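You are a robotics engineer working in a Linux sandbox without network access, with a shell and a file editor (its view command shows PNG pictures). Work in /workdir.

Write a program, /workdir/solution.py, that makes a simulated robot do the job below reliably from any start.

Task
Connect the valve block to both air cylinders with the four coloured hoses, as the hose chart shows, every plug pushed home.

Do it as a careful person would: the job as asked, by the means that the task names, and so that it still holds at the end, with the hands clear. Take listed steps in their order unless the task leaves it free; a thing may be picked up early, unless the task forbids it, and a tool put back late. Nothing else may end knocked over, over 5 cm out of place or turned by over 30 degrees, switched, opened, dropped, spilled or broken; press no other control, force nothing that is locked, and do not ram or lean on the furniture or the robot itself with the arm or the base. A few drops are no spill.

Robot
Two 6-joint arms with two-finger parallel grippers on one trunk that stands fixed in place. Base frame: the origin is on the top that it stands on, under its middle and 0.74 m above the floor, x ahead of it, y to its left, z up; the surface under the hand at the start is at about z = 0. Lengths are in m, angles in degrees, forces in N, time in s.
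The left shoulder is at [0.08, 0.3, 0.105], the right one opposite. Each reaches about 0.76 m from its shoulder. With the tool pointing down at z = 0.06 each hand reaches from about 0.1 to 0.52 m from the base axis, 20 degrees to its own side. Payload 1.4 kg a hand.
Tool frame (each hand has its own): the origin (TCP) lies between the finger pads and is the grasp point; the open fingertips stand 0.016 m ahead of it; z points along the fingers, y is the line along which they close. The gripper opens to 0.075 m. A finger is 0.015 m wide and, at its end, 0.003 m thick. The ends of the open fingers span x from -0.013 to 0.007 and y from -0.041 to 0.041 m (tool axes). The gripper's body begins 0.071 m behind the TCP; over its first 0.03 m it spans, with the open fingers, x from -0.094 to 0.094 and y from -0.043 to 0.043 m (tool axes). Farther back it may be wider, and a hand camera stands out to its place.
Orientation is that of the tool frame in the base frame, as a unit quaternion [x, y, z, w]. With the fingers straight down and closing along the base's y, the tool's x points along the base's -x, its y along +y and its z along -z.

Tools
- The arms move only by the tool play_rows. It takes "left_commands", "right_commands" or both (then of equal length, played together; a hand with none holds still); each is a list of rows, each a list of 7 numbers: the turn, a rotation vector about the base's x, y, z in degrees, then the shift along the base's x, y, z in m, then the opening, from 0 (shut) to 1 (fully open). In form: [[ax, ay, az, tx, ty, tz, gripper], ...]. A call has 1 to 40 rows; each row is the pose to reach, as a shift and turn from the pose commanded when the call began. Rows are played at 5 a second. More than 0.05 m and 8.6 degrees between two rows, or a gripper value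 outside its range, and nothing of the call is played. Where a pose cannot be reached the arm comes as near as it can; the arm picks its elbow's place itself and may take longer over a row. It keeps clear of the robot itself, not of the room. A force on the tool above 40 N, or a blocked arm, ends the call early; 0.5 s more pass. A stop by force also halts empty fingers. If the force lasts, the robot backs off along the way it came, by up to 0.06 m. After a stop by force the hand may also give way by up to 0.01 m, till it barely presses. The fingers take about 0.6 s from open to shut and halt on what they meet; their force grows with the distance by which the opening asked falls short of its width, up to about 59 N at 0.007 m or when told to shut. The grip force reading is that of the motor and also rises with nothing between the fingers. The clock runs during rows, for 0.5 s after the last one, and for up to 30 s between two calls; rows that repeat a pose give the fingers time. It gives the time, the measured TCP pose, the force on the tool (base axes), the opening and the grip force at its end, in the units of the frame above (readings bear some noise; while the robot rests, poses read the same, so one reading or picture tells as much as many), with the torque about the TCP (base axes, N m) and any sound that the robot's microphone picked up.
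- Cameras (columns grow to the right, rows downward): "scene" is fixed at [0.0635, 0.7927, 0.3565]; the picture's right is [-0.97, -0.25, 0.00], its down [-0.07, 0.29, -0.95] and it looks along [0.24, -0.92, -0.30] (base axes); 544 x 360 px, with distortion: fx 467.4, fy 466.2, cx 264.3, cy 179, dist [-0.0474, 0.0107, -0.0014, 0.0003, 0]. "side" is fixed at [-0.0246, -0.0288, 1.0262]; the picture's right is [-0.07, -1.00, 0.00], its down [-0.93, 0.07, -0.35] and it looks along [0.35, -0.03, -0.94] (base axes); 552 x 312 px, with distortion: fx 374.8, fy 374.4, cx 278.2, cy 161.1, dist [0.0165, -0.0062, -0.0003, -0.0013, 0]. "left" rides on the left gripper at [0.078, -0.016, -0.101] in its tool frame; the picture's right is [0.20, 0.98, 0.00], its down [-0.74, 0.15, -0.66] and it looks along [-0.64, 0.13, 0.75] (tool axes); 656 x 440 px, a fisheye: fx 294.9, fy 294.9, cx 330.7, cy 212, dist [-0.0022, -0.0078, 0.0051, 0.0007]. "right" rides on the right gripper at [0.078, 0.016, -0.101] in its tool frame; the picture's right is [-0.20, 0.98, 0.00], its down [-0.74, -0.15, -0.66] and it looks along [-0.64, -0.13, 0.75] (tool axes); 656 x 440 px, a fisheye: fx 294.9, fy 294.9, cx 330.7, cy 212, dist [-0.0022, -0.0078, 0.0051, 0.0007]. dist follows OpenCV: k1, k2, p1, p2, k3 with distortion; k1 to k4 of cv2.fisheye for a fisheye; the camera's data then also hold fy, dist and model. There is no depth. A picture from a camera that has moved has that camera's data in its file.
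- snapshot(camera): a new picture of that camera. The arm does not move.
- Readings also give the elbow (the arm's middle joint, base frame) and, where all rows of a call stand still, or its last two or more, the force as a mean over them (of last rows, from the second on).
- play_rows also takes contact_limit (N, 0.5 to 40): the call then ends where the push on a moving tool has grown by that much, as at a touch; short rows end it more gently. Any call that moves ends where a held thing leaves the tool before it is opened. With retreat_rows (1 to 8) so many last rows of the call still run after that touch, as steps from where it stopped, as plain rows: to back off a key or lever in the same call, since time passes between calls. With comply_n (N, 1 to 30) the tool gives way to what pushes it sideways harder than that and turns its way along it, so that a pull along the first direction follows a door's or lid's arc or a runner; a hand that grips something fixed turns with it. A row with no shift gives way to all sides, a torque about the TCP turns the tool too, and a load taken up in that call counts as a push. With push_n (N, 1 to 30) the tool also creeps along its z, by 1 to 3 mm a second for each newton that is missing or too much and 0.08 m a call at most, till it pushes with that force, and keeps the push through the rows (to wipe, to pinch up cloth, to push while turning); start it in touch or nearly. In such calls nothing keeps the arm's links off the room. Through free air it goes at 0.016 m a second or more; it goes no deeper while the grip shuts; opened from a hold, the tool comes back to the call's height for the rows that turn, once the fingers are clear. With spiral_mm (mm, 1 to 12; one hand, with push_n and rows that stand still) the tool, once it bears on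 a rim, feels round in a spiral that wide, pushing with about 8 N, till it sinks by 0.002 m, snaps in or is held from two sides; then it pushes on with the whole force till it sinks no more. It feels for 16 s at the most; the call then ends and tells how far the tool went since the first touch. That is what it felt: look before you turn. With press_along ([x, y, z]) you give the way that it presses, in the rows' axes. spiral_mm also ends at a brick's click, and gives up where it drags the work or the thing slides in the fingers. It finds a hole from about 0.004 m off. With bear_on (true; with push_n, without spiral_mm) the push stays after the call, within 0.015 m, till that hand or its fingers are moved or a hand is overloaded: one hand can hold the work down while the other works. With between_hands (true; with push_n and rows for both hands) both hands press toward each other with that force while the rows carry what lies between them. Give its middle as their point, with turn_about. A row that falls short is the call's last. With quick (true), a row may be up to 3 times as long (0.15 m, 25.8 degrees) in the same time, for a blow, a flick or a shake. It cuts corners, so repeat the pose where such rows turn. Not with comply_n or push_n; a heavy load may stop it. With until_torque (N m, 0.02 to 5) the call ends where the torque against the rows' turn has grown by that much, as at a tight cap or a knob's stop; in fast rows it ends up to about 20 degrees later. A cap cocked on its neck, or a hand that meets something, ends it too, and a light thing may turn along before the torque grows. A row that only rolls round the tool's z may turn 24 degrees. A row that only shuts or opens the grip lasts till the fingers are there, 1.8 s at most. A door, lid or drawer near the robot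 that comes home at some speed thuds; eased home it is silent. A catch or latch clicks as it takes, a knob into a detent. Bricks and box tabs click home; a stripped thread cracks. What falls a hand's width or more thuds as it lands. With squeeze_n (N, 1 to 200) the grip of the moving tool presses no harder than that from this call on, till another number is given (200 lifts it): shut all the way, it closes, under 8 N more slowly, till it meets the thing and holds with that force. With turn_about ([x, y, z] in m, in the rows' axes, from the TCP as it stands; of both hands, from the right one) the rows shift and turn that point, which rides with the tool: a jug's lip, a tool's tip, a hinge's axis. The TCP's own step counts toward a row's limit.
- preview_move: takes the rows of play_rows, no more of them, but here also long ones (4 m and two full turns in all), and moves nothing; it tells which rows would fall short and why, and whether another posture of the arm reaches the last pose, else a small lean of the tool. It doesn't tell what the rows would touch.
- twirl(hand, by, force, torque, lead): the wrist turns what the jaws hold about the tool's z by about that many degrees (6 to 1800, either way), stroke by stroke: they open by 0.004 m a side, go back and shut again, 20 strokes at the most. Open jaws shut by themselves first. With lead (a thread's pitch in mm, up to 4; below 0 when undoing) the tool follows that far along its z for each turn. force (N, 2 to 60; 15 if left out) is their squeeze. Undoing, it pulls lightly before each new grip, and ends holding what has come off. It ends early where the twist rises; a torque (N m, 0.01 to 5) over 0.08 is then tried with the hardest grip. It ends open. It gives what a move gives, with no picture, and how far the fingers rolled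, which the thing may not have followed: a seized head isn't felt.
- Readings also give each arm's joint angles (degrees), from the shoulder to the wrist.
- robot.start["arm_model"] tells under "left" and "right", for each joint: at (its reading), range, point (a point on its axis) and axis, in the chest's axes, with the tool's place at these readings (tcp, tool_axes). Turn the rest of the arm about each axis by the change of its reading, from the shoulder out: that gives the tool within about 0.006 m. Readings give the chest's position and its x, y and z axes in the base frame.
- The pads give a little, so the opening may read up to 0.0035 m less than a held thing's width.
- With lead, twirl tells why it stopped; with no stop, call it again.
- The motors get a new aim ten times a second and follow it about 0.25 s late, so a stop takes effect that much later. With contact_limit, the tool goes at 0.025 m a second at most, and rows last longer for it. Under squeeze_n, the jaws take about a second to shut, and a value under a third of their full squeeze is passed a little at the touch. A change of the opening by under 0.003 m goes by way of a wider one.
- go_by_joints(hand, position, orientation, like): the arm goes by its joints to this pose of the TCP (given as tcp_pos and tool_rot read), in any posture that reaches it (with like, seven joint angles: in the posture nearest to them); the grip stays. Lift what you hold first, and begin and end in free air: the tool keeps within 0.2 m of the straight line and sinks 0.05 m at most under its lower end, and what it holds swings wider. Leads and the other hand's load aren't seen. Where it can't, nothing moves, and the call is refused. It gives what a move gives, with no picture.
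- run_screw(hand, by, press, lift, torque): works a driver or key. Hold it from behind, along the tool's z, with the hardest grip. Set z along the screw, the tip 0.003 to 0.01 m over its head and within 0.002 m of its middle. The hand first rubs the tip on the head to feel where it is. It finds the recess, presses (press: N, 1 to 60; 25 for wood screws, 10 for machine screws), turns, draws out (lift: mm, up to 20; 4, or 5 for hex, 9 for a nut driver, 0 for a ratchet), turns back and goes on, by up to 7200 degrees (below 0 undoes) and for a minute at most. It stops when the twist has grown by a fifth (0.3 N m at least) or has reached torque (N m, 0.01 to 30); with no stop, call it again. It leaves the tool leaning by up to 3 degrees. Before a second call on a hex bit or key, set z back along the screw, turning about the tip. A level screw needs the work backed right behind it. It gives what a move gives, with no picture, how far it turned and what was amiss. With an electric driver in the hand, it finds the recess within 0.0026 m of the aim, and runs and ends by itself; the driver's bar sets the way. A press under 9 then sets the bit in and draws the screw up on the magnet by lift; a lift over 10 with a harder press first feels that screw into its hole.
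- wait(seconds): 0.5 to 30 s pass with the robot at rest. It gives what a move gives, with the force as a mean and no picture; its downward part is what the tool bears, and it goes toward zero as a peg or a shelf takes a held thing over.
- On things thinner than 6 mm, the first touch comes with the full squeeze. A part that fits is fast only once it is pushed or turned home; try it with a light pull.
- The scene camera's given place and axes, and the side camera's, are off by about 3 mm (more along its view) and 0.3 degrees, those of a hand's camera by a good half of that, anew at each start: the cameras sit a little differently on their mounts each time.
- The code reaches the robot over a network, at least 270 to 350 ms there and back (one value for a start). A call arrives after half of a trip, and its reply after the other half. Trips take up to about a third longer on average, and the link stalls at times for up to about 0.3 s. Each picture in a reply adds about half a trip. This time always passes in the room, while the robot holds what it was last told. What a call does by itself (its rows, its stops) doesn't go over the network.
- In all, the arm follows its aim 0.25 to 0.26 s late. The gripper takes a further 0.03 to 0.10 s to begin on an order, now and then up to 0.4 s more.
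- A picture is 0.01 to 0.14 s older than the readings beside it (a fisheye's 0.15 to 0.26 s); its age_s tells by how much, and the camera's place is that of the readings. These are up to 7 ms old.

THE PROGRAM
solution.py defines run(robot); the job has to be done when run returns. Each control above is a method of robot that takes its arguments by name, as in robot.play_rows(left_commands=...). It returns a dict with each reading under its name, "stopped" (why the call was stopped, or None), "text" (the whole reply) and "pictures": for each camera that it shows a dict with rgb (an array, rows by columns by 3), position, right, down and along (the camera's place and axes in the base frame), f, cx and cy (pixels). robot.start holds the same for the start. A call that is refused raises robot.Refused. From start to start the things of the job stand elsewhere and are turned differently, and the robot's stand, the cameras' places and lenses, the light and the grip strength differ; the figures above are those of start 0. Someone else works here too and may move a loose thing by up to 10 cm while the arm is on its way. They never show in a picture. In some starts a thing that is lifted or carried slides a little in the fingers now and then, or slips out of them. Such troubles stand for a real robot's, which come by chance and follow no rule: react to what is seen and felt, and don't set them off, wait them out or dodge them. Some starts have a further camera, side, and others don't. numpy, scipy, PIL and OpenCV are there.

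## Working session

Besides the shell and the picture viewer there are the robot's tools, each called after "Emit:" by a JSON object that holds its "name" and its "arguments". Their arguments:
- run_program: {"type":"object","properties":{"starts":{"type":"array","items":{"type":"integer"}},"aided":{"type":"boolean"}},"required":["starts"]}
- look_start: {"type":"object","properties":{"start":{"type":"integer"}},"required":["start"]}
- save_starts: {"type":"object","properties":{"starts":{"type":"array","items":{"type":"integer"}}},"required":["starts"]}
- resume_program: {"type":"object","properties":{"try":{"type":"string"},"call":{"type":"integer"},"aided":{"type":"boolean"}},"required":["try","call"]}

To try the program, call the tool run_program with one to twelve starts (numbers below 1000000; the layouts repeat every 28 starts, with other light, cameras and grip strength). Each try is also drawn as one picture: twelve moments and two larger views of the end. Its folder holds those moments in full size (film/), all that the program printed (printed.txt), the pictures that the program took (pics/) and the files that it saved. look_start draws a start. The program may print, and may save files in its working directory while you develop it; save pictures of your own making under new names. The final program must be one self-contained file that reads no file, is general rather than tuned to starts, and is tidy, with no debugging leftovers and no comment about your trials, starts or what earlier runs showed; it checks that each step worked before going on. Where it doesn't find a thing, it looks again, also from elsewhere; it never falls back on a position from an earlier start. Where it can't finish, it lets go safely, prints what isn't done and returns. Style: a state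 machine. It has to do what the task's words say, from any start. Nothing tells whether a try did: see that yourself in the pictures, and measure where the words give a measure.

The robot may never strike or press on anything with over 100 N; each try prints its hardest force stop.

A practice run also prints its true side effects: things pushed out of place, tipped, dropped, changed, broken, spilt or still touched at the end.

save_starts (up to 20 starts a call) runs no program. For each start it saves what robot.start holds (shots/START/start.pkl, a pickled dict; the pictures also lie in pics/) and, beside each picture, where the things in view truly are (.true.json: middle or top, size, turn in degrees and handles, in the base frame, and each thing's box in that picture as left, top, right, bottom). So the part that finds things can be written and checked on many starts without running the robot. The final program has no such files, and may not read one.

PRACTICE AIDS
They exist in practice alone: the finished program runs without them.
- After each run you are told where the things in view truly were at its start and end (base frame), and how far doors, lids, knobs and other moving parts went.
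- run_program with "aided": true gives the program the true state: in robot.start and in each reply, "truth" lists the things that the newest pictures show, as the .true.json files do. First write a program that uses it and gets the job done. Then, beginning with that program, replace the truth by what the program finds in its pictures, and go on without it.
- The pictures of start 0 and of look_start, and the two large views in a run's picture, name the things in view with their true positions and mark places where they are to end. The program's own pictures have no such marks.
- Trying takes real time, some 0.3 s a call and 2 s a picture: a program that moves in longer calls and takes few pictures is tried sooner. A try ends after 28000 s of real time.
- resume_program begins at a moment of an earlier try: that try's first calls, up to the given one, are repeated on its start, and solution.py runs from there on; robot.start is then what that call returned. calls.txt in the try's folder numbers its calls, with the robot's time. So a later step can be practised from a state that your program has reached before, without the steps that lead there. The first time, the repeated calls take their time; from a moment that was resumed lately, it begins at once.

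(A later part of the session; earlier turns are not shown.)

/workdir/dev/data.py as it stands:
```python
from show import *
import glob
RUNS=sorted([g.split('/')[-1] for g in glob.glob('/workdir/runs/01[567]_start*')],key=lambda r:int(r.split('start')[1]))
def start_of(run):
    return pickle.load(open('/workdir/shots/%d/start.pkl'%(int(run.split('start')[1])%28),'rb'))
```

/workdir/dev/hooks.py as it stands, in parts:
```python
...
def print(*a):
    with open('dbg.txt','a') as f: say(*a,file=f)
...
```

Emit:
{"name": "run_program", "arguments": {"starts": [57,58,61,62,68,70,71,73,77,79], "aided": true}}

```text
start 57: the program ran to its end; ended at 970 s after 428 calls; force stops 0; side effects: none; picture: runs/028_start57/film.png
truly, at the start (base frame, m): yellow air hose middle [0.175, 0.202, 0.003]; yellow hose plug middle [0.279, 0.245, 0.008], turned -88.0 degrees; yellow hose plug middle [0.281, 0.165, 0.008], turned -88.0 degrees; blue air hose middle [0.156, -0.039, 0.003]; blue hose plug middle [0.261, 0.004, 0.008], turned -89.0 degrees; blue hose plug middle [0.262, -0.079, 0.008], turned -90.0 degrees; black air hose middle [0.246, 0.036, 0.003]; black hose plug middle [0.357, 0.057, 0.008], turned -100.0 degrees; black hose plug middle [0.343, -0.022, 0.008], turned -100.0 degrees; red air hose middle [0.17, -0.218, 0.003]; red hose plug middle [0.254, -0.142, 0.008], turned -69.0 degrees; red hose plug middle [0.283, -0.217, 0.008], turned -69.0 degrees; small yellow cylinder middle [0.31, 0.385, 0.035], turned -83.0 degrees; small yellow cylinder middle [0.385, 0.475, 0.035], turned -88.0 degrees; small yellow cylinder middle [0.215, 0.385, 0.035], turned -96.0 degrees; small yellow cylinder middle [0.29, 0.475, 0.035], turned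 -93.0 degrees
truly, at the end (base frame, m): yellow air hose middle [0.305, -0.111, 0.023]; yellow hose plug middle [0.398, -0.008, 0.036], turned -90.0 degrees; yellow hose plug middle [0.398, -0.215, 0.036], turned -90.0 degrees; blue air hose middle [0.307, 0.132, 0.018]; blue hose plug middle [0.398, 0.235, 0.036], turned -90.0 degrees; blue hose plug middle [0.398, 0.028, 0.036], turned -91.0 degrees; black air hose middle [0.295, -0.087, 0.017]; black hose plug middle [0.398, -0.044, 0.036], turned -90.0 degrees; black hose plug middle [0.398, -0.135, 0.036], turned -90.0 degrees; red air hose middle [0.295, 0.109, 0.018]; red hose plug middle [0.398, 0.155, 0.036], turned -90.0 degrees; red hose plug middle [0.398, 0.064, 0.036], turned -90.0 degrees; small yellow cylinder middle [0.215, 0.385, 0.035], turned -96.0 degrees; small yellow cylinder middle [0.31, 0.385, 0.035], turned -83.0 degrees; small yellow cylinder middle [0.195, 0.475, 0.035], turned -86.0 degrees; small yellow cylinder middle [0.29, 0.475, 0.035], turned -93.0 degrees
1234ABCD 15

start 58: the program ran to its end; ended at 895 s after 408 calls; force stops 0; side effects: none; picture: runs/028_start58/film.png
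truly, at the start (base frame, m): yellow air hose middle [0.261, 0.265, 0.003]; yellow hose plug middle [0.363, 0.312, 0.008], turned -86.0 degrees; yellow hose plug middle [0.369, 0.232, 0.008], turned -86.0 degrees; blue air hose middle [0.218, 0.085, 0.003]; blue hose plug middle [0.315, 0.142, 0.008], turned -80.0 degrees; blue hose plug middle [0.329, 0.064, 0.008], turned -80.0 degrees; black air hose middle [0.193, -0.041, 0.003]; black hose plug middle [0.303, -0.016, 0.008], turned -98.0 degrees; black hose plug middle [0.291, -0.095, 0.008], turned -98.0 degrees; red air hose middle [0.179, -0.26, 0.003]; red hose plug middle [0.236, -0.163, 0.008], turned -51.0 degrees; red hose plug middle [0.286, -0.225, 0.008], turned -51.0 degrees; small yellow cylinder middle [0.31, 0.385, 0.035], turned -83.0 degrees; small yellow cylinder middle [0.385, 0.475, 0.035], turned -88.0 degrees; small yellow cylinder middle [0.215, 0.385, 0.035], turned -96.0 degrees; small yellow cylinder middle [0.29, 0.475, 0.035], turned -93.0 degrees
truly, at the end (base frame, m): yellow air hose middle [0.305, -0.11, 0.023]; yellow hose plug middle [0.398, -0.008, 0.036], turned -90.0 degrees; yellow hose plug middle [0.398, -0.215, 0.036], turned -90.0 degrees; blue air hose middle [0.306, 0.133, 0.017]; blue hose plug middle [0.398, 0.235, 0.036], turned -90.0 degrees; blue hose plug middle [0.398, 0.028, 0.036], turned -91.0 degrees; black air hose middle [0.295, -0.091, 0.017]; black hose plug middle [0.398, -0.044, 0.036], turned -90.0 degrees; black hose plug middle [0.398, -0.135, 0.036], turned -90.0 degrees; red air hose middle [0.295, 0.11, 0.017]; red hose plug middle [0.398, 0.155, 0.036], turned -90.0 degrees; red hose plug middle [0.398, 0.064, 0.036], turned -90.0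 degrees; small yellow cylinder middle [0.215, 0.385, 0.035], turned -96.0 degrees; small yellow cylinder middle [0.31, 0.385, 0.035], turned -83.0 degrees; small yellow cylinder middle [0.195, 0.475, 0.035], turned -86.0 degrees; small yellow cylinder middle [0.29, 0.475, 0.035], turned -93.0 degrees
1234ABCD 12

start 61: the program ran to its end; ended at 761 s after 348 calls; force stops 0; side effects: none; picture: runs/028_start61/film.png
truly, at the start (base frame, m): yellow air hose middle [0.241, 0.252, 0.003]; yellow hose plug middle [0.354, 0.255, 0.008], turned -109.0 degrees; yellow hose plug middle [0.327, 0.18, 0.008], turned -109.0 degrees; blue air hose middle [0.196, 0.061, 0.003]; blue hose plug middle [0.3, 0.104, 0.008], turned -88.0 degrees; blue hose plug middle [0.303, 0.024, 0.008], turned -88.0 degrees; black air hose middle [0.202, -0.074, 0.003]; black hose plug middle [0.29, -0.033, 0.008], turned -70.0 degrees; black hose plug middle [0.317, -0.108, 0.008], turned -70.0 degrees; red air hose middle [0.131, -0.13, 0.003]; red hose plug middle [0.242, -0.145, 0.008], turned -119.0 degrees; red hose plug middle [0.204, -0.215, 0.008], turned -119.0 degrees; small yellow cylinder middle [0.31, 0.385, 0.035], turned -83.0 degrees; small yellow cylinder middle [0.385, 0.475, 0.035], turned -88.0 degrees; small yellow cylinder middle [0.215, 0.385, 0.035], turned -96.0 degrees; small yellow cylinder middle [0.29, 0.475, 0.035], turned -93.0 degrees
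truly, at the end (base frame, m): yellow air hose middle [0.306, -0.109, 0.021]; yellow hose plug middle [0.398, -0.008, 0.036], turned -90.0 degrees; yellow hose plug middle [0.398, -0.215, 0.036], turned -90.0 degrees; blue air hose middle [0.307, 0.132, 0.018]; blue hose plug middle [0.398, 0.235, 0.036], turned -90.0 degrees; blue hose plug middle [0.398, 0.028, 0.036], turned -90.0 degrees; black air hose middle [0.302, -0.062, 0.018]; black hose plug middle [0.398, -0.044, 0.036], turned -90.0 degrees; black hose plug middle [0.398, -0.135, 0.036], turned -90.0 degrees; red air hose middle [0.294, 0.107, 0.018]; red hose plug middle [0.397, 0.155, 0.036], turned -91.0 degrees; red hose plug middle [0.398, 0.064, 0.036], turned -90.0 degrees; small yellow cylinder middle [0.215, 0.385, 0.035], turned -96.0 degrees; small yellow cylinder middle [0.31, 0.385, 0.035], turned -83.0 degrees; small yellow cylinder middle [0.29, 0.475, 0.035], turned -93.0 degrees; small yellow cylinder middle [0.385, 0.475, 0.035], turned -88.0 degrees
1234ABCD 10

start 62: the program ran to its end; ended at 1219 s after 518 calls; force stops 0; side effects: none; picture: runs/028_start62/film.png
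truly, at the start (base frame, m): yellow air hose middle [0.243, 0.146, 0.003]; yellow hose plug middle [0.357, 0.159, 0.008], turned -104.0 degrees; yellow hose plug middle [0.333, 0.082, 0.008], turned -102.0 degrees; blue air hose middle [0.219, 0.08, 0.004]; blue hose plug middle [0.325, 0.119, 0.007], turned -90.0 degrees; blue hose plug middle [0.325, 0.039, 0.007], turned -90.0 degrees; black air hose middle [0.242, -0.035, 0.003]; black hose plug middle [0.354, -0.04, 0.008], turned -113.0 degrees; black hose plug middle [0.323, -0.113, 0.008], turned -113.0 degrees; red air hose middle [0.233, -0.225, 0.003]; red hose plug middle [0.327, -0.163, 0.008], turned -77.0 degrees; red hose plug middle [0.345, -0.241, 0.008], turned -77.0 degrees; small yellow cylinder middle [0.31, 0.385, 0.035], turned -83.0 degrees; small yellow cylinder middle [0.385, 0.475, 0.035], turned -88.0 degrees; small yellow cylinder middle [0.215, 0.385, 0.035], turned -96.0 degrees; small yellow cylinder middle [0.29, 0.475, 0.035], turned -93.0 degrees
truly, at the end (base frame, m): yellow air hose middle [0.305, -0.11, 0.022]; yellow hose plug middle [0.398, -0.008, 0.036], turned -90.0 degrees; yellow hose plug middle [0.398, -0.215, 0.036], turned -90.0 degrees; blue air hose middle [0.307, 0.132, 0.018]; blue hose plug middle [0.398, 0.235, 0.036], turned -90.0 degrees; blue hose plug middle [0.398, 0.028, 0.036], turned -90.0 degrees; black air hose middle [0.295, -0.082, 0.017]; black hose plug middle [0.398, -0.044, 0.036], turned -90.0 degrees; black hose plug middle [0.398, -0.135, 0.036], turned -91.0 degrees; red air hose middle [0.294, 0.111, 0.019]; red hose plug middle [0.397, 0.155, 0.036], turned -90.0 degrees; red hose plug middle [0.398, 0.064, 0.036], turned -90.0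 degrees; small yellow cylinder middle [0.215, 0.385, 0.035], turned -96.0 degrees; small yellow cylinder middle [0.31, 0.385, 0.035], turned -83.0 degrees; small yellow cylinder middle [0.195, 0.475, 0.035], turned -86.0 degrees; small yellow cylinder middle [0.29, 0.475, 0.035], turned -93.0 degrees
1234ABCD 23

start 68: the program ran to its end; ended at 906 s after 408 calls; force stops 0; side effects: none; picture: runs/028_start68/film.png
truly, at the start (base frame, m): yellow air hose middle [0.173, 0.234, 0.003]; yellow hose plug middle [0.233, 0.329, 0.008], turned -53.0 degrees; yellow hose plug middle [0.281, 0.265, 0.008], turned -53.0 degrees; blue air hose middle [0.238, 0.114, 0.003]; blue hose plug middle [0.308, 0.203, 0.008], turned -61.0 degrees; blue hose plug middle [0.348, 0.134, 0.008], turned -57.0 degrees; black air hose middle [0.23, 0.079, 0.005]; black hose plug middle [0.345, 0.07, 0.008], turned -115.0 degrees; black hose plug middle [0.307, 0.001, 0.007], turned -110.0 degrees; red air hose middle [0.222, -0.116, 0.003]; red hose plug middle [0.334, -0.104, 0.008], turned -105.0 degrees; red hose plug middle [0.314, -0.181, 0.008], turned -105.0 degrees; hose chart middle [0.564, 0.188, 0.133], turned -90.0 degrees; small yellow cylinder middle [0.31, 0.485, 0.035], turned -83.0 degrees; small yellow cylinder middle [0.215, 0.485, 0.035], turned -96.0 degrees; small yellow cylinder middle [0.385, 0.575, 0.035], turned -88.0 degrees
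truly, at the end (base frame, m): yellow air hose middle [0.305, -0.011, 0.023]; yellow hose plug middle [0.398, 0.092, 0.036], turned -90.0 degrees; yellow hose plug middle [0.398, -0.115, 0.036], turned -90.0 degrees; blue air hose middle [0.307, 0.232, 0.018]; blue hose plug middle [0.398, 0.335, 0.036], turned -90.0 degrees; blue hose plug middle [0.398, 0.128, 0.036], turned -90.0 degrees; black air hose middle [0.295, 0.01, 0.018]; black hose plug middle [0.398, 0.056, 0.036], turned -90.0 degrees; black hose plug middle [0.398, -0.035, 0.036], turned -90.0 degrees; red air hose middle [0.294, 0.212, 0.018]; red hose plug middle [0.398, 0.255, 0.036], turned -90.0 degrees; red hose plug middle [0.397, 0.164, 0.036], turned -90.0 degrees; small yellow cylinder middle [0.215, 0.485, 0.035], turned -96.0 degrees; small yellow cylinder middle [0.31, 0.485, 0.035], turned -83.0 degrees; small yellow cylinder middle [0.195, 0.575, 0.035], turned -86.0 degrees; small yellow cylinder middle [0.29, 0.575, 0.035], turned -93.0 degrees
1234ABCD 12

start 70: the program ran to its end; ended at 1028 s after 445 calls; force stops 0; side effects: none; picture: runs/028_start70/film.png
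truly, at the start (base frame, m): yellow air hose middle [0.224, 0.133, 0.003]; yellow hose plug middle [0.337, 0.137, 0.008], turned -109.0 degrees; yellow hose plug middle [0.311, 0.062, 0.008], turned -109.0 degrees; blue air hose middle [0.221, 0.002, 0.003]; blue hose plug middle [0.333, 0.015, 0.008], turned -104.0 degrees; blue hose plug middle [0.313, -0.063, 0.008], turned -104.0 degrees; black air hose middle [0.293, -0.187, 0.003]; black hose plug middle [0.38, -0.115, 0.008], turned -71.0 degrees; black hose plug middle [0.406, -0.191, 0.008], turned -71.0 degrees; red air hose middle [0.202, -0.329, 0.003]; red hose plug middle [0.295, -0.265, 0.008], turned -76.0 degrees; red hose plug middle [0.313, -0.343, 0.008], turned -76.0 degrees; small yellow cylinder middle [0.36, 0.285, 0.035], turned -83.0 degrees; small yellow cylinder middle [0.435, 0.375, 0.035], turned -88.0 degrees; small yellow cylinder middle [0.34, 0.375, 0.035], turned -93.0 degrees; small yellow cylinder middle [0.265, 0.285, 0.035], turned -96.0 degrees
truly, at the end (base frame, m): yellow air hose middle [0.356, -0.209, 0.021]; yellow hose plug middle [0.448, -0.108, 0.036], turned -90.0 degrees; yellow hose plug middle [0.448, -0.315, 0.036], turned -90.0 degrees; blue air hose middle [0.357, 0.031, 0.018]; blue hose plug middle [0.448, 0.135, 0.036], turned -90.0 degrees; blue hose plug middle [0.448, -0.072, 0.036], turned -90.0 degrees; black air hose middle [0.346, -0.184, 0.016]; black hose plug middle [0.448, -0.144, 0.036], turned -90.0 degrees; black hose plug middle [0.448, -0.235, 0.036], turned -90.0 degrees; red air hose middle [0.345, 0.01, 0.018]; red hose plug middle [0.448, 0.055, 0.036], turned -90.0 degrees; red hose plug middle [0.447, -0.036, 0.036], turned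 -90.0 degrees; small yellow cylinder middle [0.245, 0.375, 0.035], turned -86.0 degrees; small yellow cylinder middle [0.265, 0.285, 0.035], turned -96.0 degrees; small yellow cylinder middle [0.34, 0.375, 0.035], turned -93.0 degrees; small yellow cylinder middle [0.36, 0.285, 0.035], turned -83.0 degrees
1234ABCD 15

start 71: the program ran to its end; ended at 1348 s after 587 calls; force stops 0; side effects: none; picture: runs/028_start71/film.png
truly, at the start (base frame, m): yellow air hose middle [0.205, 0.226, 0.003]; yellow hose plug middle [0.317, 0.236, 0.008], turned -106.0 degrees; yellow hose plug middle [0.296, 0.159, 0.008], turned -106.0 degrees; blue air hose middle [0.199, 0.042, 0.003]; blue hose plug middle [0.29, 0.109, 0.008], turned -74.0 degrees; blue hose plug middle [0.312, 0.032, 0.008], turned -74.0 degrees; black air hose middle [0.253, -0.066, 0.003]; black hose plug middle [0.354, -0.017, 0.008], turned -85.0 degrees; black hose plug middle [0.361, -0.097, 0.008], turned -85.0 degrees; red air hose middle [0.159, -0.111, 0.004]; red hose plug middle [0.253, -0.049, 0.008], turned -78.0 degrees; red hose plug middle [0.27, -0.127, 0.008], turned -78.0 degrees; small yellow cylinder middle [0.31, 0.385, 0.035], turned -83.0 degrees; small yellow cylinder middle [0.385, 0.475, 0.035], turned -88.0 degrees; small yellow cylinder middle [0.215, 0.385, 0.035], turned -96.0 degrees; small yellow cylinder middle [0.29, 0.475, 0.035], turned -93.0 degrees
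truly, at the end (base frame, m): yellow air hose middle [0.307, -0.111, 0.017]; yellow hose plug middle [0.398, -0.008, 0.036], turned -90.0 degrees; yellow hose plug middle [0.398, -0.215, 0.036], turned -90.0 degrees; blue air hose middle [0.308, 0.134, 0.016]; blue hose plug middle [0.398, 0.235, 0.036], turned -90.0 degrees; blue hose plug middle [0.398, 0.028, 0.036], turned -91.0 degrees; black air hose middle [0.295, -0.09, 0.022]; black hose plug middle [0.398, -0.135, 0.036], turned 90.0 degrees; black hose plug middle [0.398, -0.044, 0.036], turned 91.0 degrees; red air hose middle [0.295, 0.109, 0.019]; red hose plug middle [0.398, 0.155, 0.036], turned -90.0 degrees; red hose plug middle [0.398, 0.064, 0.036], turned -90.0 degrees; small yellow cylinder middle [0.215, 0.385, 0.035], turned -96.0 degrees; small yellow cylinder middle [0.31, 0.385, 0.035], turned -83.0 degrees; small yellow cylinder middle [0.195, 0.475, 0.035], turned -86.0 degrees; small yellow cylinder middle [0.29, 0.475, 0.035], turned -93.0 degrees
1234ABCD 24

start 73: the program ran to its end; ended at 943 s after 424 calls; force stops 0; side effects: none; picture: runs/028_start73/film.png
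truly, at the start (base frame, m): yellow air hose middle [0.241, 0.393, 0.003]; yellow hose plug middle [0.353, 0.41, 0.008], turned -102.0 degrees; yellow hose plug middle [0.336, 0.332, 0.008], turned -102.0 degrees; blue air hose middle [0.19, 0.181, 0.003]; blue hose plug middle [0.284, 0.242, 0.008], turned -78.0 degrees; blue hose plug middle [0.301, 0.164, 0.008], turned -78.0 degrees; black air hose middle [0.244, -0.026, 0.003]; black hose plug middle [0.322, 0.054, 0.008], turned -65.0 degrees; black hose plug middle [0.356, -0.018, 0.008], turned -65.0 degrees; red air hose middle [0.163, -0.065, 0.004]; red hose plug middle [0.221, 0.032, 0.008], turned -51.0 degrees; red hose plug middle [0.27, -0.029, 0.008], turned -53.0 degrees; small yellow cylinder middle [0.31, 0.485, 0.035], turned -83.0 degrees; hose chart middle [0.579, 0.125, 0.133], turned -88.0 degrees; small yellow cylinder middle [0.215, 0.485, 0.035], turned -96.0 degrees; small yellow cylinder middle [0.385, 0.575, 0.035], turned -88.0 degrees
truly, at the end (base frame, m): yellow air hose middle [0.305, -0.011, 0.023]; yellow hose plug middle [0.398, 0.092, 0.036], turned -90.0 degrees; yellow hose plug middle [0.398, -0.115, 0.036], turned -90.0 degrees; blue air hose middle [0.306, 0.232, 0.018]; blue hose plug middle [0.397, 0.335, 0.036], turned -90.0 degrees; blue hose plug middle [0.398, 0.128, 0.036], turned -90.0 degrees; black air hose middle [0.295, 0.01, 0.018]; black hose plug middle [0.398, 0.056, 0.036], turned -90.0 degrees; black hose plug middle [0.398, -0.035, 0.036], turned -90.0 degrees; red air hose middle [0.295, 0.21, 0.018]; red hose plug middle [0.398, 0.255, 0.036], turned -90.0 degrees; red hose plug middle [0.398, 0.164, 0.036], turned -90.0 degrees; small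 yellow cylinder middle [0.215, 0.485, 0.035], turned -96.0 degrees; small yellow cylinder middle [0.31, 0.485, 0.035], turned -83.0 degrees; small yellow cylinder middle [0.195, 0.575, 0.035], turned -86.0 degrees; small yellow cylinder middle [0.29, 0.575, 0.035], turned -93.0 degrees
1234ABCD 13

start 77: the program ran to its end; ended at 1464 s after 585 calls; force stops 0; side effects: none; picture: runs/028_start77/film.png
truly, at the start (base frame, m): yellow air hose middle [0.184, 0.259, 0.003]; yellow hose plug middle [0.297, 0.266, 0.008], turned -107.0 degrees; yellow hose plug middle [0.273, 0.19, 0.008], turned -107.0 degrees; blue air hose middle [0.162, -0.069, 0.004]; blue hose plug middle [0.237, 0.011, 0.007], turned -64.0 degrees; blue hose plug middle [0.278, -0.061, 0.007], turned -70.0 degrees; black air hose middle [0.239, -0.041, 0.005]; black hose plug middle [0.336, 0.021, 0.008], turned -81.0 degrees; black hose plug middle [0.349, -0.058, 0.008], turned -81.0 degrees; red air hose middle [0.113, -0.093, 0.003]; red hose plug middle [0.217, -0.052, 0.008], turned -86.0 degrees; red hose plug middle [0.219, -0.128, 0.008], turned -88.0 degrees; small yellow cylinder middle [0.31, 0.385, 0.035], turned -83.0 degrees; small yellow cylinder middle [0.385, 0.475, 0.035], turned -88.0 degrees; small yellow cylinder middle [0.215, 0.385, 0.035], turned -96.0 degrees; small yellow cylinder middle [0.29, 0.475, 0.035], turned -93.0 degrees
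truly, at the end (base frame, m): yellow air hose middle [0.306, -0.11, 0.02]; yellow hose plug middle [0.398, -0.008, 0.036], turned -90.0 degrees; yellow hose plug middle [0.398, -0.215, 0.036], turned -90.0 degrees; blue air hose middle [0.319, 0.109, 0.018]; blue hose plug middle [0.398, 0.235, 0.036], turned -90.0 degrees; blue hose plug middle [0.398, 0.028, 0.036], turned -90.0 degrees; black air hose middle [0.311, -0.05, 0.02]; black hose plug middle [0.398, -0.044, 0.036], turned -90.0 degrees; black hose plug middle [0.398, -0.135, 0.036], turned -90.0 degrees; red air hose middle [0.295, 0.111, 0.018]; red hose plug middle [0.398, 0.155, 0.036], turned -90.0 degrees; red hose plug middle [0.398, 0.064, 0.036], turned -90.0 degrees; small yellow cylinder middle [0.215, 0.385, 0.035], turned -96.0 degrees; small yellow cylinder middle [0.31, 0.385, 0.035], turned -83.0 degrees; small yellow cylinder middle [0.195, 0.475, 0.035], turned -86.0 degrees; small yellow cylinder middle [0.29, 0.475, 0.035], turned -93.0 degrees
1234ABCD 20

start 79: the program ran to its end; ended at 810 s after 371 calls; force stops 0; side effects: none; picture: runs/028_start79/film.png
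truly, at the start (base frame, m): yellow air hose middle [0.241, 0.221, 0.003]; yellow hose plug middle [0.348, 0.256, 0.008], turned -93.0 degrees; yellow hose plug middle [0.344, 0.176, 0.008], turned -93.0 degrees; blue air hose middle [0.193, 0.056, 0.003]; blue hose plug middle [0.265, 0.143, 0.008], turned -60.0 degrees; blue hose plug middle [0.305, 0.074, 0.008], turned -60.0 degrees; black air hose middle [0.239, -0.029, 0.003]; black hose plug middle [0.35, -0.011, 0.008], turned -102.0 degrees; black hose plug middle [0.334, -0.089, 0.008], turned -102.0 degrees; red air hose middle [0.183, -0.22, 0.003]; red hose plug middle [0.27, -0.149, 0.008], turned -72.0 degrees; red hose plug middle [0.295, -0.224, 0.008], turned -71.0 degrees; small yellow cylinder middle [0.31, 0.385, 0.035], turned -83.0 degrees; small yellow cylinder middle [0.385, 0.475, 0.035], turned -88.0 degrees; small yellow cylinder middle [0.215, 0.385, 0.035], turned -96.0 degrees; small yellow cylinder middle [0.29, 0.475, 0.035], turned -93.0 degrees
truly, at the end (base frame, m): yellow air hose middle [0.305, -0.111, 0.022]; yellow hose plug middle [0.398, -0.008, 0.036], turned -90.0 degrees; yellow hose plug middle [0.398, -0.215, 0.036], turned -90.0 degrees; blue air hose middle [0.307, 0.132, 0.018]; blue hose plug middle [0.398, 0.235, 0.036], turned -90.0 degrees; blue hose plug middle [0.398, 0.028, 0.036], turned -90.0 degrees; black air hose middle [0.296, -0.077, 0.017]; black hose plug middle [0.398, -0.044, 0.036], turned -90.0 degrees; black hose plug middle [0.398, -0.135, 0.036], turned -91.0 degrees; red air hose middle [0.295, 0.111, 0.018]; red hose plug middle [0.398, 0.155, 0.036], turned -90.0 degrees; red hose plug middle [0.398, 0.064, 0.036], turned -90.0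 degrees; small yellow cylinder middle [0.215, 0.385, 0.035], turned -96.0 degrees; small yellow cylinder middle [0.31, 0.385, 0.035], turned -83.0 degrees; small yellow cylinder middle [0.195, 0.475, 0.035], turned -86.0 degrees; small yellow cylinder middle [0.29, 0.475, 0.035], turned -93.0 degrees
1234ABCD 11
```

```bash
cd /workdir && python3 dev/lg.py 028_start62 028_start71 028_start77 | sed -E 's/; tip \[[^]]*\]//g; s/; hover \(\[[^]]*,7\.5\][^)]*\) 2 \[[^]]*\]//' | cut -c1-330
```

```text
== 028_start62
start
right red(-80,-173,12|0.78) 22/6/0 -> ([-160,-200],0) c16 L5
left bla(-131,554,176|0.60) 8/0/1 -> ([-220,-60],0) c36 L11; changed False; EXC hover Lost
left bla(-130,557,-89|0.68) 8/45/1 -> ([-170,-60],0) c44 L14; NOANCHOR 14 0 0.0; NOANCHOR 15 0 0.0; hover ([-137.2,554.8,23.6] -86.42 0.95) 2 [5.3,0.8,0.0]; NOANCHOR 16 0 0.0; down [-1.2,-1.1,4.6]; grip 0.0; EXC grasp Lost
left bla(-108,549,-19|0.60) 22/10/0 -> 4 c60 L19; hover None; EXC hover Lost
left bla(-107,551,-16|0.55) 20/55/0 -> ([-140,-70],0) c71 L24; hover ([-144.1,559.9,15.7] -88.49 0.64) 2 [0.9,-0.6,0.0]; changed False; EXC hover Lost
left bla(-136,558,-88|0.64) 8/0/1 -> ([-230,-50],0) c76 L26; NOANCHOR 26 0 0.0; NOANCHOR 27 0 0.0; hover ([-140.1,555.9,18.4] -90.64 0.87) 2 [3.7,1.0,0.0]; NOANCHOR 28 0 0.0; down [-0.5,0.3,10.1]; EXC grasp Lost
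left bla(-141,562,-90|0.87) 8/45/1 -> ([-170,-60],0) c86 L29; NOANCHOR 29 0 0.0; NOANCHOR 30 0 0.0; NOANCHOR 31 0 0.0; hover ([-138.3,556.2,21.4] -90.88 0.91) 2 [4.7,0.1,0.0]; NOANCHOR 32 0 0.0; down [1.2,3.2,4.3]; grip 7.0; EXC grasp Lost
left bla(-107,550,-19|0.55) 10/42/0 -> ([-140,-50],0) c107 L35; changed False; EXC hover Lost
left bla(-137,558,-87|0.62) 8/0/1 -> ([-230,-70],0) c114 L38; NOANCHOR 38 0 0.0; NOANCHOR 39 0 0.0; NOANCHOR 40 0 0.0; down [-2.7,-1.5,20.0]; EXC grasp Lost
left bla(-141,562,-92|0.83) 8/45/1 -> ([-190,-50],0) c126 L41; NOANCHOR 41 0 0.0; NOANCHOR 42 0 0.0; NOANCHOR 43 0 0.0; hover ([-138.3,556.4,21.2] -90.24 0.91) 2 [4.7,-0.1,0.0]; NOANCHOR 44 0 0.0; down [-6.1,-0.8,6.8]; EXC grasp Lost
left yel(-78,73,-16|0.98) 22/6/0 -> ([-170,60],0) c140 L45
left yel(-69,149,-15|0.98) 22/6/0 -> ([-120,240],0) c161 L51
left blu(-90,30,0|0.79) 22/6/0 -> 2 c181 L57
left blu(-87,116,11|0.74) 22/6/0 -> A c208 L65
left bla(-57,-46,-23|0.69) 22/6/0 -> 4 c236 L73
right bla(-83,-127,-19|0.79) 22/6/0 -> C c267 L83
left yel(-162,56,-38|1.00) 22/6/0 -> ([-140,20],0) c297 L91
right red(-155,-190,28|0.96) 6/6/0 -> ([-180,-10],0) c319 L97; NOANCHOR 99 55 0.58
left red(-178,-6,23|0.90) 22/6/0 -> B c342 L103; push 14 16.0 False; ## 372 894.7 stopped in row 4 (left hand): the arm was blocked; the coanded; slipped 13.5; EXC push_home Lost
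left red(-176,-112,-86|0.93) 22/6/0 -> 1 c380 L114
left yel(-139,21,-21|1.00) 22/6/0 -> ([-140,-30],0) c412 L123
right yel(-146,187,46|1.00) 22/6/0 -> 3 c432 L129; down [0.7,-2.1,1.8]; NOANCHOR 132 38 0.55
right yel(-142,-26,-18|0.97) 22/6/0 -> D c473 L140
== 028_start71
start
left yel(-93,229,-16|0.99) 22/6/0 -> ([-140,220],0) c18 L5
left yel(-117,150,-2|0.94) 22/6/0 -> ([-180,160],0) c39 L11
left blu(-121,97,13|0.98) 22/6/0 -> A c59 L17
left blu(-95,28,-52|0.84) 22/6/0 -> 2 c94 L27
left red(-157,-62,12|0.99) 22/6/0 -> B c121 L35
left red(-184,-87,-92|0.96) 22/6/0 -> 1 c154 L45; down [-2.0,1.1,0.5]
left bla(-129,556,176|0.63) 8/0/1 -> ([-210,-40],0) c187 L54; changed False; EXC hover Lost
left bla(-136,561,-88|0.64) 8/45/1 -> ([-170,-50],0) c192 L56; NOANCHOR 56 0 0.0; NOANCHOR 57 0 0.0; NOANCHOR 58 0 0.0; hover ([-139.0,559.4,16.2] -89.98 0.91) 2 [3.1,2.5,0.0]; NOANCHOR 59 0 0.0; down [-4.5,-0.4,10.3]; EXC grasp Lost
left bla(-142,562,-89|0.91) 8/0/1 -> ([-210,-40],0) c206 L60; NOANCHOR 60 0 0.0; NOANCHOR 61 0 0.0; NOANCHOR 62 0 0.0; hover None; EXC hover Lost
left bla(-142,562,-89|0.91) 8/45/1 -> ([-170,-50],0) c213 L63; NOANCHOR 63 0 0.0; NOANCHOR 64 0 0.0; NOANCHOR 65 0 0.0; hover ([-141.8,562.3,7.5] -88.79 0.88) 1 [0.0,0.0,0.0]; NOANCHOR 66 0 0.0; down [-2.3,-2.8,18.7]; EXC grasp Lost
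left bla(-142,562,-89|0.91) 8/0/1 -> ([-210,-40],0) c227 L67; NOANCHOR 67 0 0.0; NOANCHOR 68 0 0.0; NOANCHOR 69 0 0.0; hover None; EXC hover Lost
left bla(-142,562,-89|0.91) 8/45/1 -> ([-170,-50],0) c234 L70; NOANCHOR 70 0 0.0; NOANCHOR 71 0 0.0; hover ([-135.5,557.4,22.6] -89.83 0.59) 2 [-5.1,0.4,0.0]; NOANCHOR 72 0 0.0; down [-6.6,-1.3,6.9]; EXC grasp Lost
left bla(-141,562,-89|0.91) 8/0/1 -> ([-210,-40],0) c246 L73; NOANCHOR 73 0 0.0; NOANCHOR 74 0 0.0; NOANCHOR 75 0 0.0; hover ([-135.3,564.5,7.5] -92.41 0.51) 1 [0.0,0.0,0.0]; NOANCHOR 76 0 0.0; down [-7.2,-0.5,18.4]; EXC grasp Lost
left bla(-141,562,-89|0.91) 8/45/1 -> ([-170,-50],0) c260 L77; NOANCHOR 77 0 0.0; NOANCHOR 78 0 0.0; NOANCHOR 79 0 0.0; hover ([-138.5,559.0,17.1] -89.02 0.91) 2 [3.1,-0.1,0.0]; NOANCHOR 80 0 0.0; down [-3.9,-0.0,9.6]; EXC grasp Lost
left bla(-138,562,-90|0.89) 8/0/1 -> ([-210,-40],0) c274 L81; NOANCHOR 81 0 0.0; NOANCHOR 82 0 0.0; NOANCHOR 83 0 0.0; hover None; EXC hover Lost
left bla(-138,562,-90|0.89) 8/45/1 -> ([-170,-50],0) c281 L84; NOANCHOR 84 0 0.0; NOANCHOR 85 0 0.0; NOANCHOR 86 0 0.0; hover ([-137.5,562.5,7.5] -95.20 0.93) 1 [0.0,0.0,0.0]; NOANCHOR 87 0 0.0; down [-9.8,-2.2,18.9]; EXC grasp Lost
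left bla(-47,-105,-16|0.79) 22/6/0 -> ([-110,270],0) c295 L88
left yel(-171,162,-1|0.94) 22/6/0 -> ([-140,-80],0) c333 L99
right yel(-180,102,51|0.93) 22/6/0 -> 3 c356 L105; down [-1.0,-1.0,4.3]
right yel(-130,-107,-37|1.00) 22/6/0 -> D c396 L116
right bla(-74,20,39|0.82) 22/6/0 -> C c427 L124; down [1.3,4.2,13.5]; EXC grasp Lost
right bla(-71,23,45|0.78) 17/6/0 -> C c439 L127; down [2.7,1.5,5.5]; first fit 0.68 [-3.1,-0.0,17.7] -1.4
right bla(-232,67,123|0.89) 22/6/0 -> 4 c471 L137; NOANCHOR 139 0 0.0; down [-0.2,0.1,4.2]; NOANCHOR 140 0 0.0; first fit 0.85 [-1.0,-0.9,15.3] 4.0; push 14 10.6 False; rock 10.6 False; pull -22.6; push 14 10.6 False; rock 10.4 False; pull -23.0; push 14 10.4 False; rock 10.3 False; pull -24.0
right bla(-149,-42,59|0.85) 22/6/0 -> 4 c536 L151
== 028_start77
start
right blu(-133,-74,19|0.94) 22/6/0 -> ([-140,-170],0) c16 L5; down [0.2,0.1,3.8]
right red(-194,-118,-26|0.65) 10/-8/0 -> ([-220,-70],0) c54 L19; down [-1.2,4.0,1.8]
right bla(-82,-95,35|0.73) 22/6/0 -> C c75 L25
right bla(-116,-27,34|0.64) 22/6/0 -> 4 c109 L35
left yel(-140,184,-24|0.88) 17/6/0 -> ([-200,150],0) c138 L43
left blu(-177,-4,30|1.00) 22/6/0 -> ([-140,110],0) c159 L49
left blu(-130,-156,-47|0.94) 22/6/0 -> 2 c180 L55; first fit 0.58 [4.1,0.0,10.6] 4.8; held 0.74 [5.6,1.0,0.7,-0.3,1.2,0.8]
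left blu(-134,111,51|0.96) 22/6/0 -> A c237 L74
right red(-214,-49,8|0.50) 10/-8/0 -> ([-250,120],0) c266 L82; changed False; EXC hover Lost
right red(-211,-53,3|0.67) 10/-8/0 -> ([-160,90],0) c272 L84; changed False; EXC hover Lost
right red(-197,-70,33|0.74) 22/6/0 -> ([-150,-100],0) c277 L86; changed False; EXC hover Lost
right red(-197,-70,33|0.74) 10/42/0 -> ([-140,-100],0) c282 L88; hover ([-215.6,-52.3,7.5] 2.47 0.69) 1 [0.0,0.0,0.0]; changed False; EXC hover Lost
left yel(-193,148,-34|0.87) 10/-8/0 -> ([-170,-20],0) c287 L90; down [-0.3,0.1,2.1]; NOANCHOR 93 35 0.74
right yel(-171,186,40|0.99) 22/6/0 -> 3 c327 L104; down [-0.9,-0.1,2.3]
left yel(-160,-75,-67|0.99) 22/6/0 -> ([-130,-150],0) c389 L124; NOANCHOR 132 123 0.59
right yel(-123,-152,-30|0.98) 22/6/0 -> D c429 L138
right red(-199,-64,37|0.82) 20/55/0 -> ([-130,-100],0) c459 L146; changed False; EXC hover Lost
left red(-213,-49,5|0.70) 8/0/1 -> ([-140,150],40) c479 L155; NOANCHOR 155 0 0.0; NOANCHOR 156 0 0.0; NOANCHOR 157 0 0.0; down [-2.2,-0.8,2.2]; NOANCHOR 158 0 0.0
left red(-132,157,27|0.90) 22/6/0 -> B c502 L161
left red(-171,-60,-81|0.96) 22/6/0 -> 1 c535 L171
```

```bash
cd /workdir/dev && cat v.py && python3 v.py 028_start71:54,028_start71:57,028_start77:82,028_start77:84,028_start77:86,028_start77:146
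```

```text
# python3 v.py run:idx,idx ...  -> z.png (upright, cropped)
from data import *
ims=[]
for a in sys.argv[1:]:
    run,idx=a.split(':'); L=getlog(run)
    for k in map(int,idx.split(',')):
        e=L[k]; im=np.ascontiguousarray((255*(e['pic']['rgb'][:330,40:-40][::-1,::-1]/255)**0.8).astype(np.uint8))
        cv2.putText(im,'%s L%d %s c%d'%(run[4:],k%len(L),e['tag'],e['call']),(100,16),0,0.5,(0,200,0),2); ims.append(im)
grid(ims,2 if len(ims)<5 else 3,'z.png')Traceback (most recent call last):
  File "/workdir/dev/v.py", line 5, in <module>
    run,idx=a.split(':'); L=getlog(run)
    ^^^^^^^
ValueError: too many values to unpack (expected 2)
```

```bash
cd /workdir/dev && python3 v.py 028_start71:54,57 028_start77:82,84,86,146
```

```text
(no output)
```

View /workdir/dev/z.png

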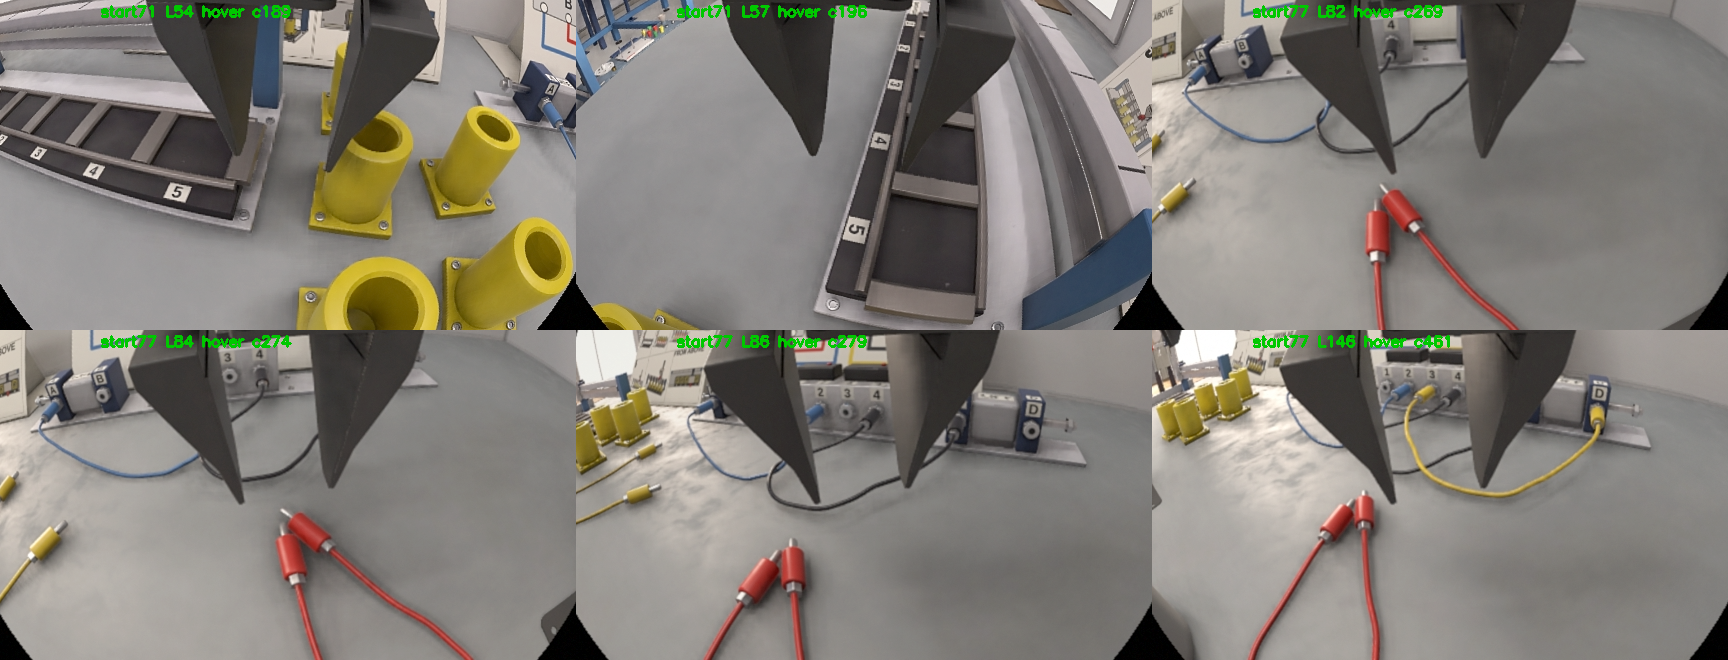

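```bash
cd /workdir && python3 - <<'EOF'
import re,glob,collections
c=collections.Counter()
for f in glob.glob('runs/02[678]*/dbg.txt'):
    seen=set()
    for l in open(f):
        if l.startswith('PLUGS'):
            for col,x,y,yaw,s in re.findall(r'(\w+\*?)\((-?\d+),(-?\d+),(-?\d+)\|([\d.]+)',l):
                x,y=int(x),int(y)
                if abs(y)>320 or x<-260 or float(s)<0.5: seen.add((col,round(x,-1),round(y,-1),round(float(s),1)))
    if seen: print(f[5:-8],sorted(seen))
EOF
python3 dev/lg.py 028_start77 -f -f 0:4 | grep PLUGS;  python3 dev/lg.py 028_start62 -f -f 0:3 | grep PLUGS; python3 dev/lg.py 028_start71 -f -f 0:9 | grep PLUGS
```

```text
028_start71 [('bla', -140, 560, 0.6), ('bla', -140, 560, 0.9), ('bla', -130, 550, 0.6), ('bla', -130, 560, 0.6)]
028_start70 [('bla', -130, 550, 0.6), ('bla', -130, 550, 0.7), ('bla', -130, 560, 0.6)]
027_start16 [('bla', -320, -330, 0.5), ('bla', -300, -70, 0.9), ('bla', -280, -40, 0.9)]
026_start34 [('bla', -110, 550, 0.6)]
028_start62 [('bla', -140, 560, 0.6), ('bla', -140, 560, 0.8), ('bla', -140, 560, 0.9), ('bla', -130, 550, 0.6), ('bla', -130, 560, 0.7), ('bla', -110, 550, 0.6)]
026_start39 [('bla', -450, -60, 0.5)]
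027_start25 [('bla', -140, 560, 0.6)]
PLUGS red(-191,-61,4|0.93) red(-192,-138,1|0.88) yel(-112,258,-19|0.93) yel(-138,183,-19|0.90) blu(-173,-2,24|0.99) blu(-133,-74,19|0.94) bla(-74,11,11|0.66) bla(-61,-68,11|0.53)
PLUGS red(-194,-118,-26|0.65) yel(-112,257,-18|0.99) yel(-138,181,-16|0.99) blu(-173,-3,29|1.00) blu(-145,-167,-3|0.96) bla(-102,-19,39|0.92) bla(-82,-95,39|0.92)
PLUGS red(-222,-65,-1|0.89) red(-190,-143,-3|0.87) yel(-112,257,-18|0.99) yel(-137,185,-18|0.67) blu(-181,-2,21|0.95) blu(-147,-167,-10|0.91) bla(-116,-30,36|0.69) bla(-82,-95,35|0.73)
PLUGS red(-80,-173,12|0.78) red(-64,-251,11|0.81) yel(-50,150,-14|0.96) yel(-78,73,-13|0.91) blu(-83,109,-1|0.96) blu(-83,29,0|0.73) bla(-55,-49,-29|0.93) bla(-86,-121,-26|0.88)
PLUGS red(-155,-189,31|0.97) red(-87,-253,26|0.87) yel(-54,153,-10|0.68) yel(-78,74,-14|0.84) blu(-83,110,-1|0.64) blu(-83,30,-2|0.61) bla(-131,554,176|0.60) bla(-86,-121,-26|0.87)
PLUGS red(-158,-60,9|0.89) red(-141,-139,9|0.92) yel(-93,229,-16|0.99) yel(-115,151,-17|0.97) blu(-118,97,14|0.98) blu(-100,20,13|0.91) bla(-57,-30,-1|0.86) bla(-48,-107,5|0.97)
PLUGS red(-158,-61,12|1.00) red(-141,-140,12|0.96) yel(-142,218,0|0.93) yel(-117,150,-2|0.94) blu(-118,97,14|0.98) blu(-99,18,15|0.95) bla(-57,-27,7|0.99) bla(-47,-107,5|0.97)
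PLUGS red(-158,-61,12|1.00) red(-141,-140,12|0.98) yel(-143,218,-4|0.99) yel(-180,158,0|1.00) blu(-121,97,13|0.98) blu(-99,18,16|0.98) bla(-57,-27,5|0.98) bla(-48,-106,5|0.96)
PLUGS A red(-158,-61,12|0.99) red(-141,-140,11|0.95) yel(-144,218,-3|0.83) yel(-173,163,-2|0.90) blu(-95,28,-52|0.84) bla(-57,-28,5|0.99) bla(-48,-106,8|0.99)
PLUGS A2 red(-157,-62,12|0.99) red(-138,-140,11|0.97) yel(-144,218,-3|0.83) yel(-173,163,-2|0.90) bla(-55,-27,3|0.87) bla(-48,-106,6|0.66)
PLUGS A2B red(-184,-87,-92|0.96) yel(-141,217,-5|1.00) yel(-172,162,-1|0.94) bla(-45,-23,-30|0.74) bla(-47,-104,-15|0.76)
PLUGS A2B1 yel(-141,217,-5|1.00) yel(-172,162,-1|0.94) bla(-129,556,176|0.63) bla(-47,-105,-16|0.79)
PLUGS A2B1 yel(-141,217,-5|1.00) yel(-172,162,-1|0.94) bla(-136,561,-88|0.64) bla(-47,-105,-16|0.79)
```

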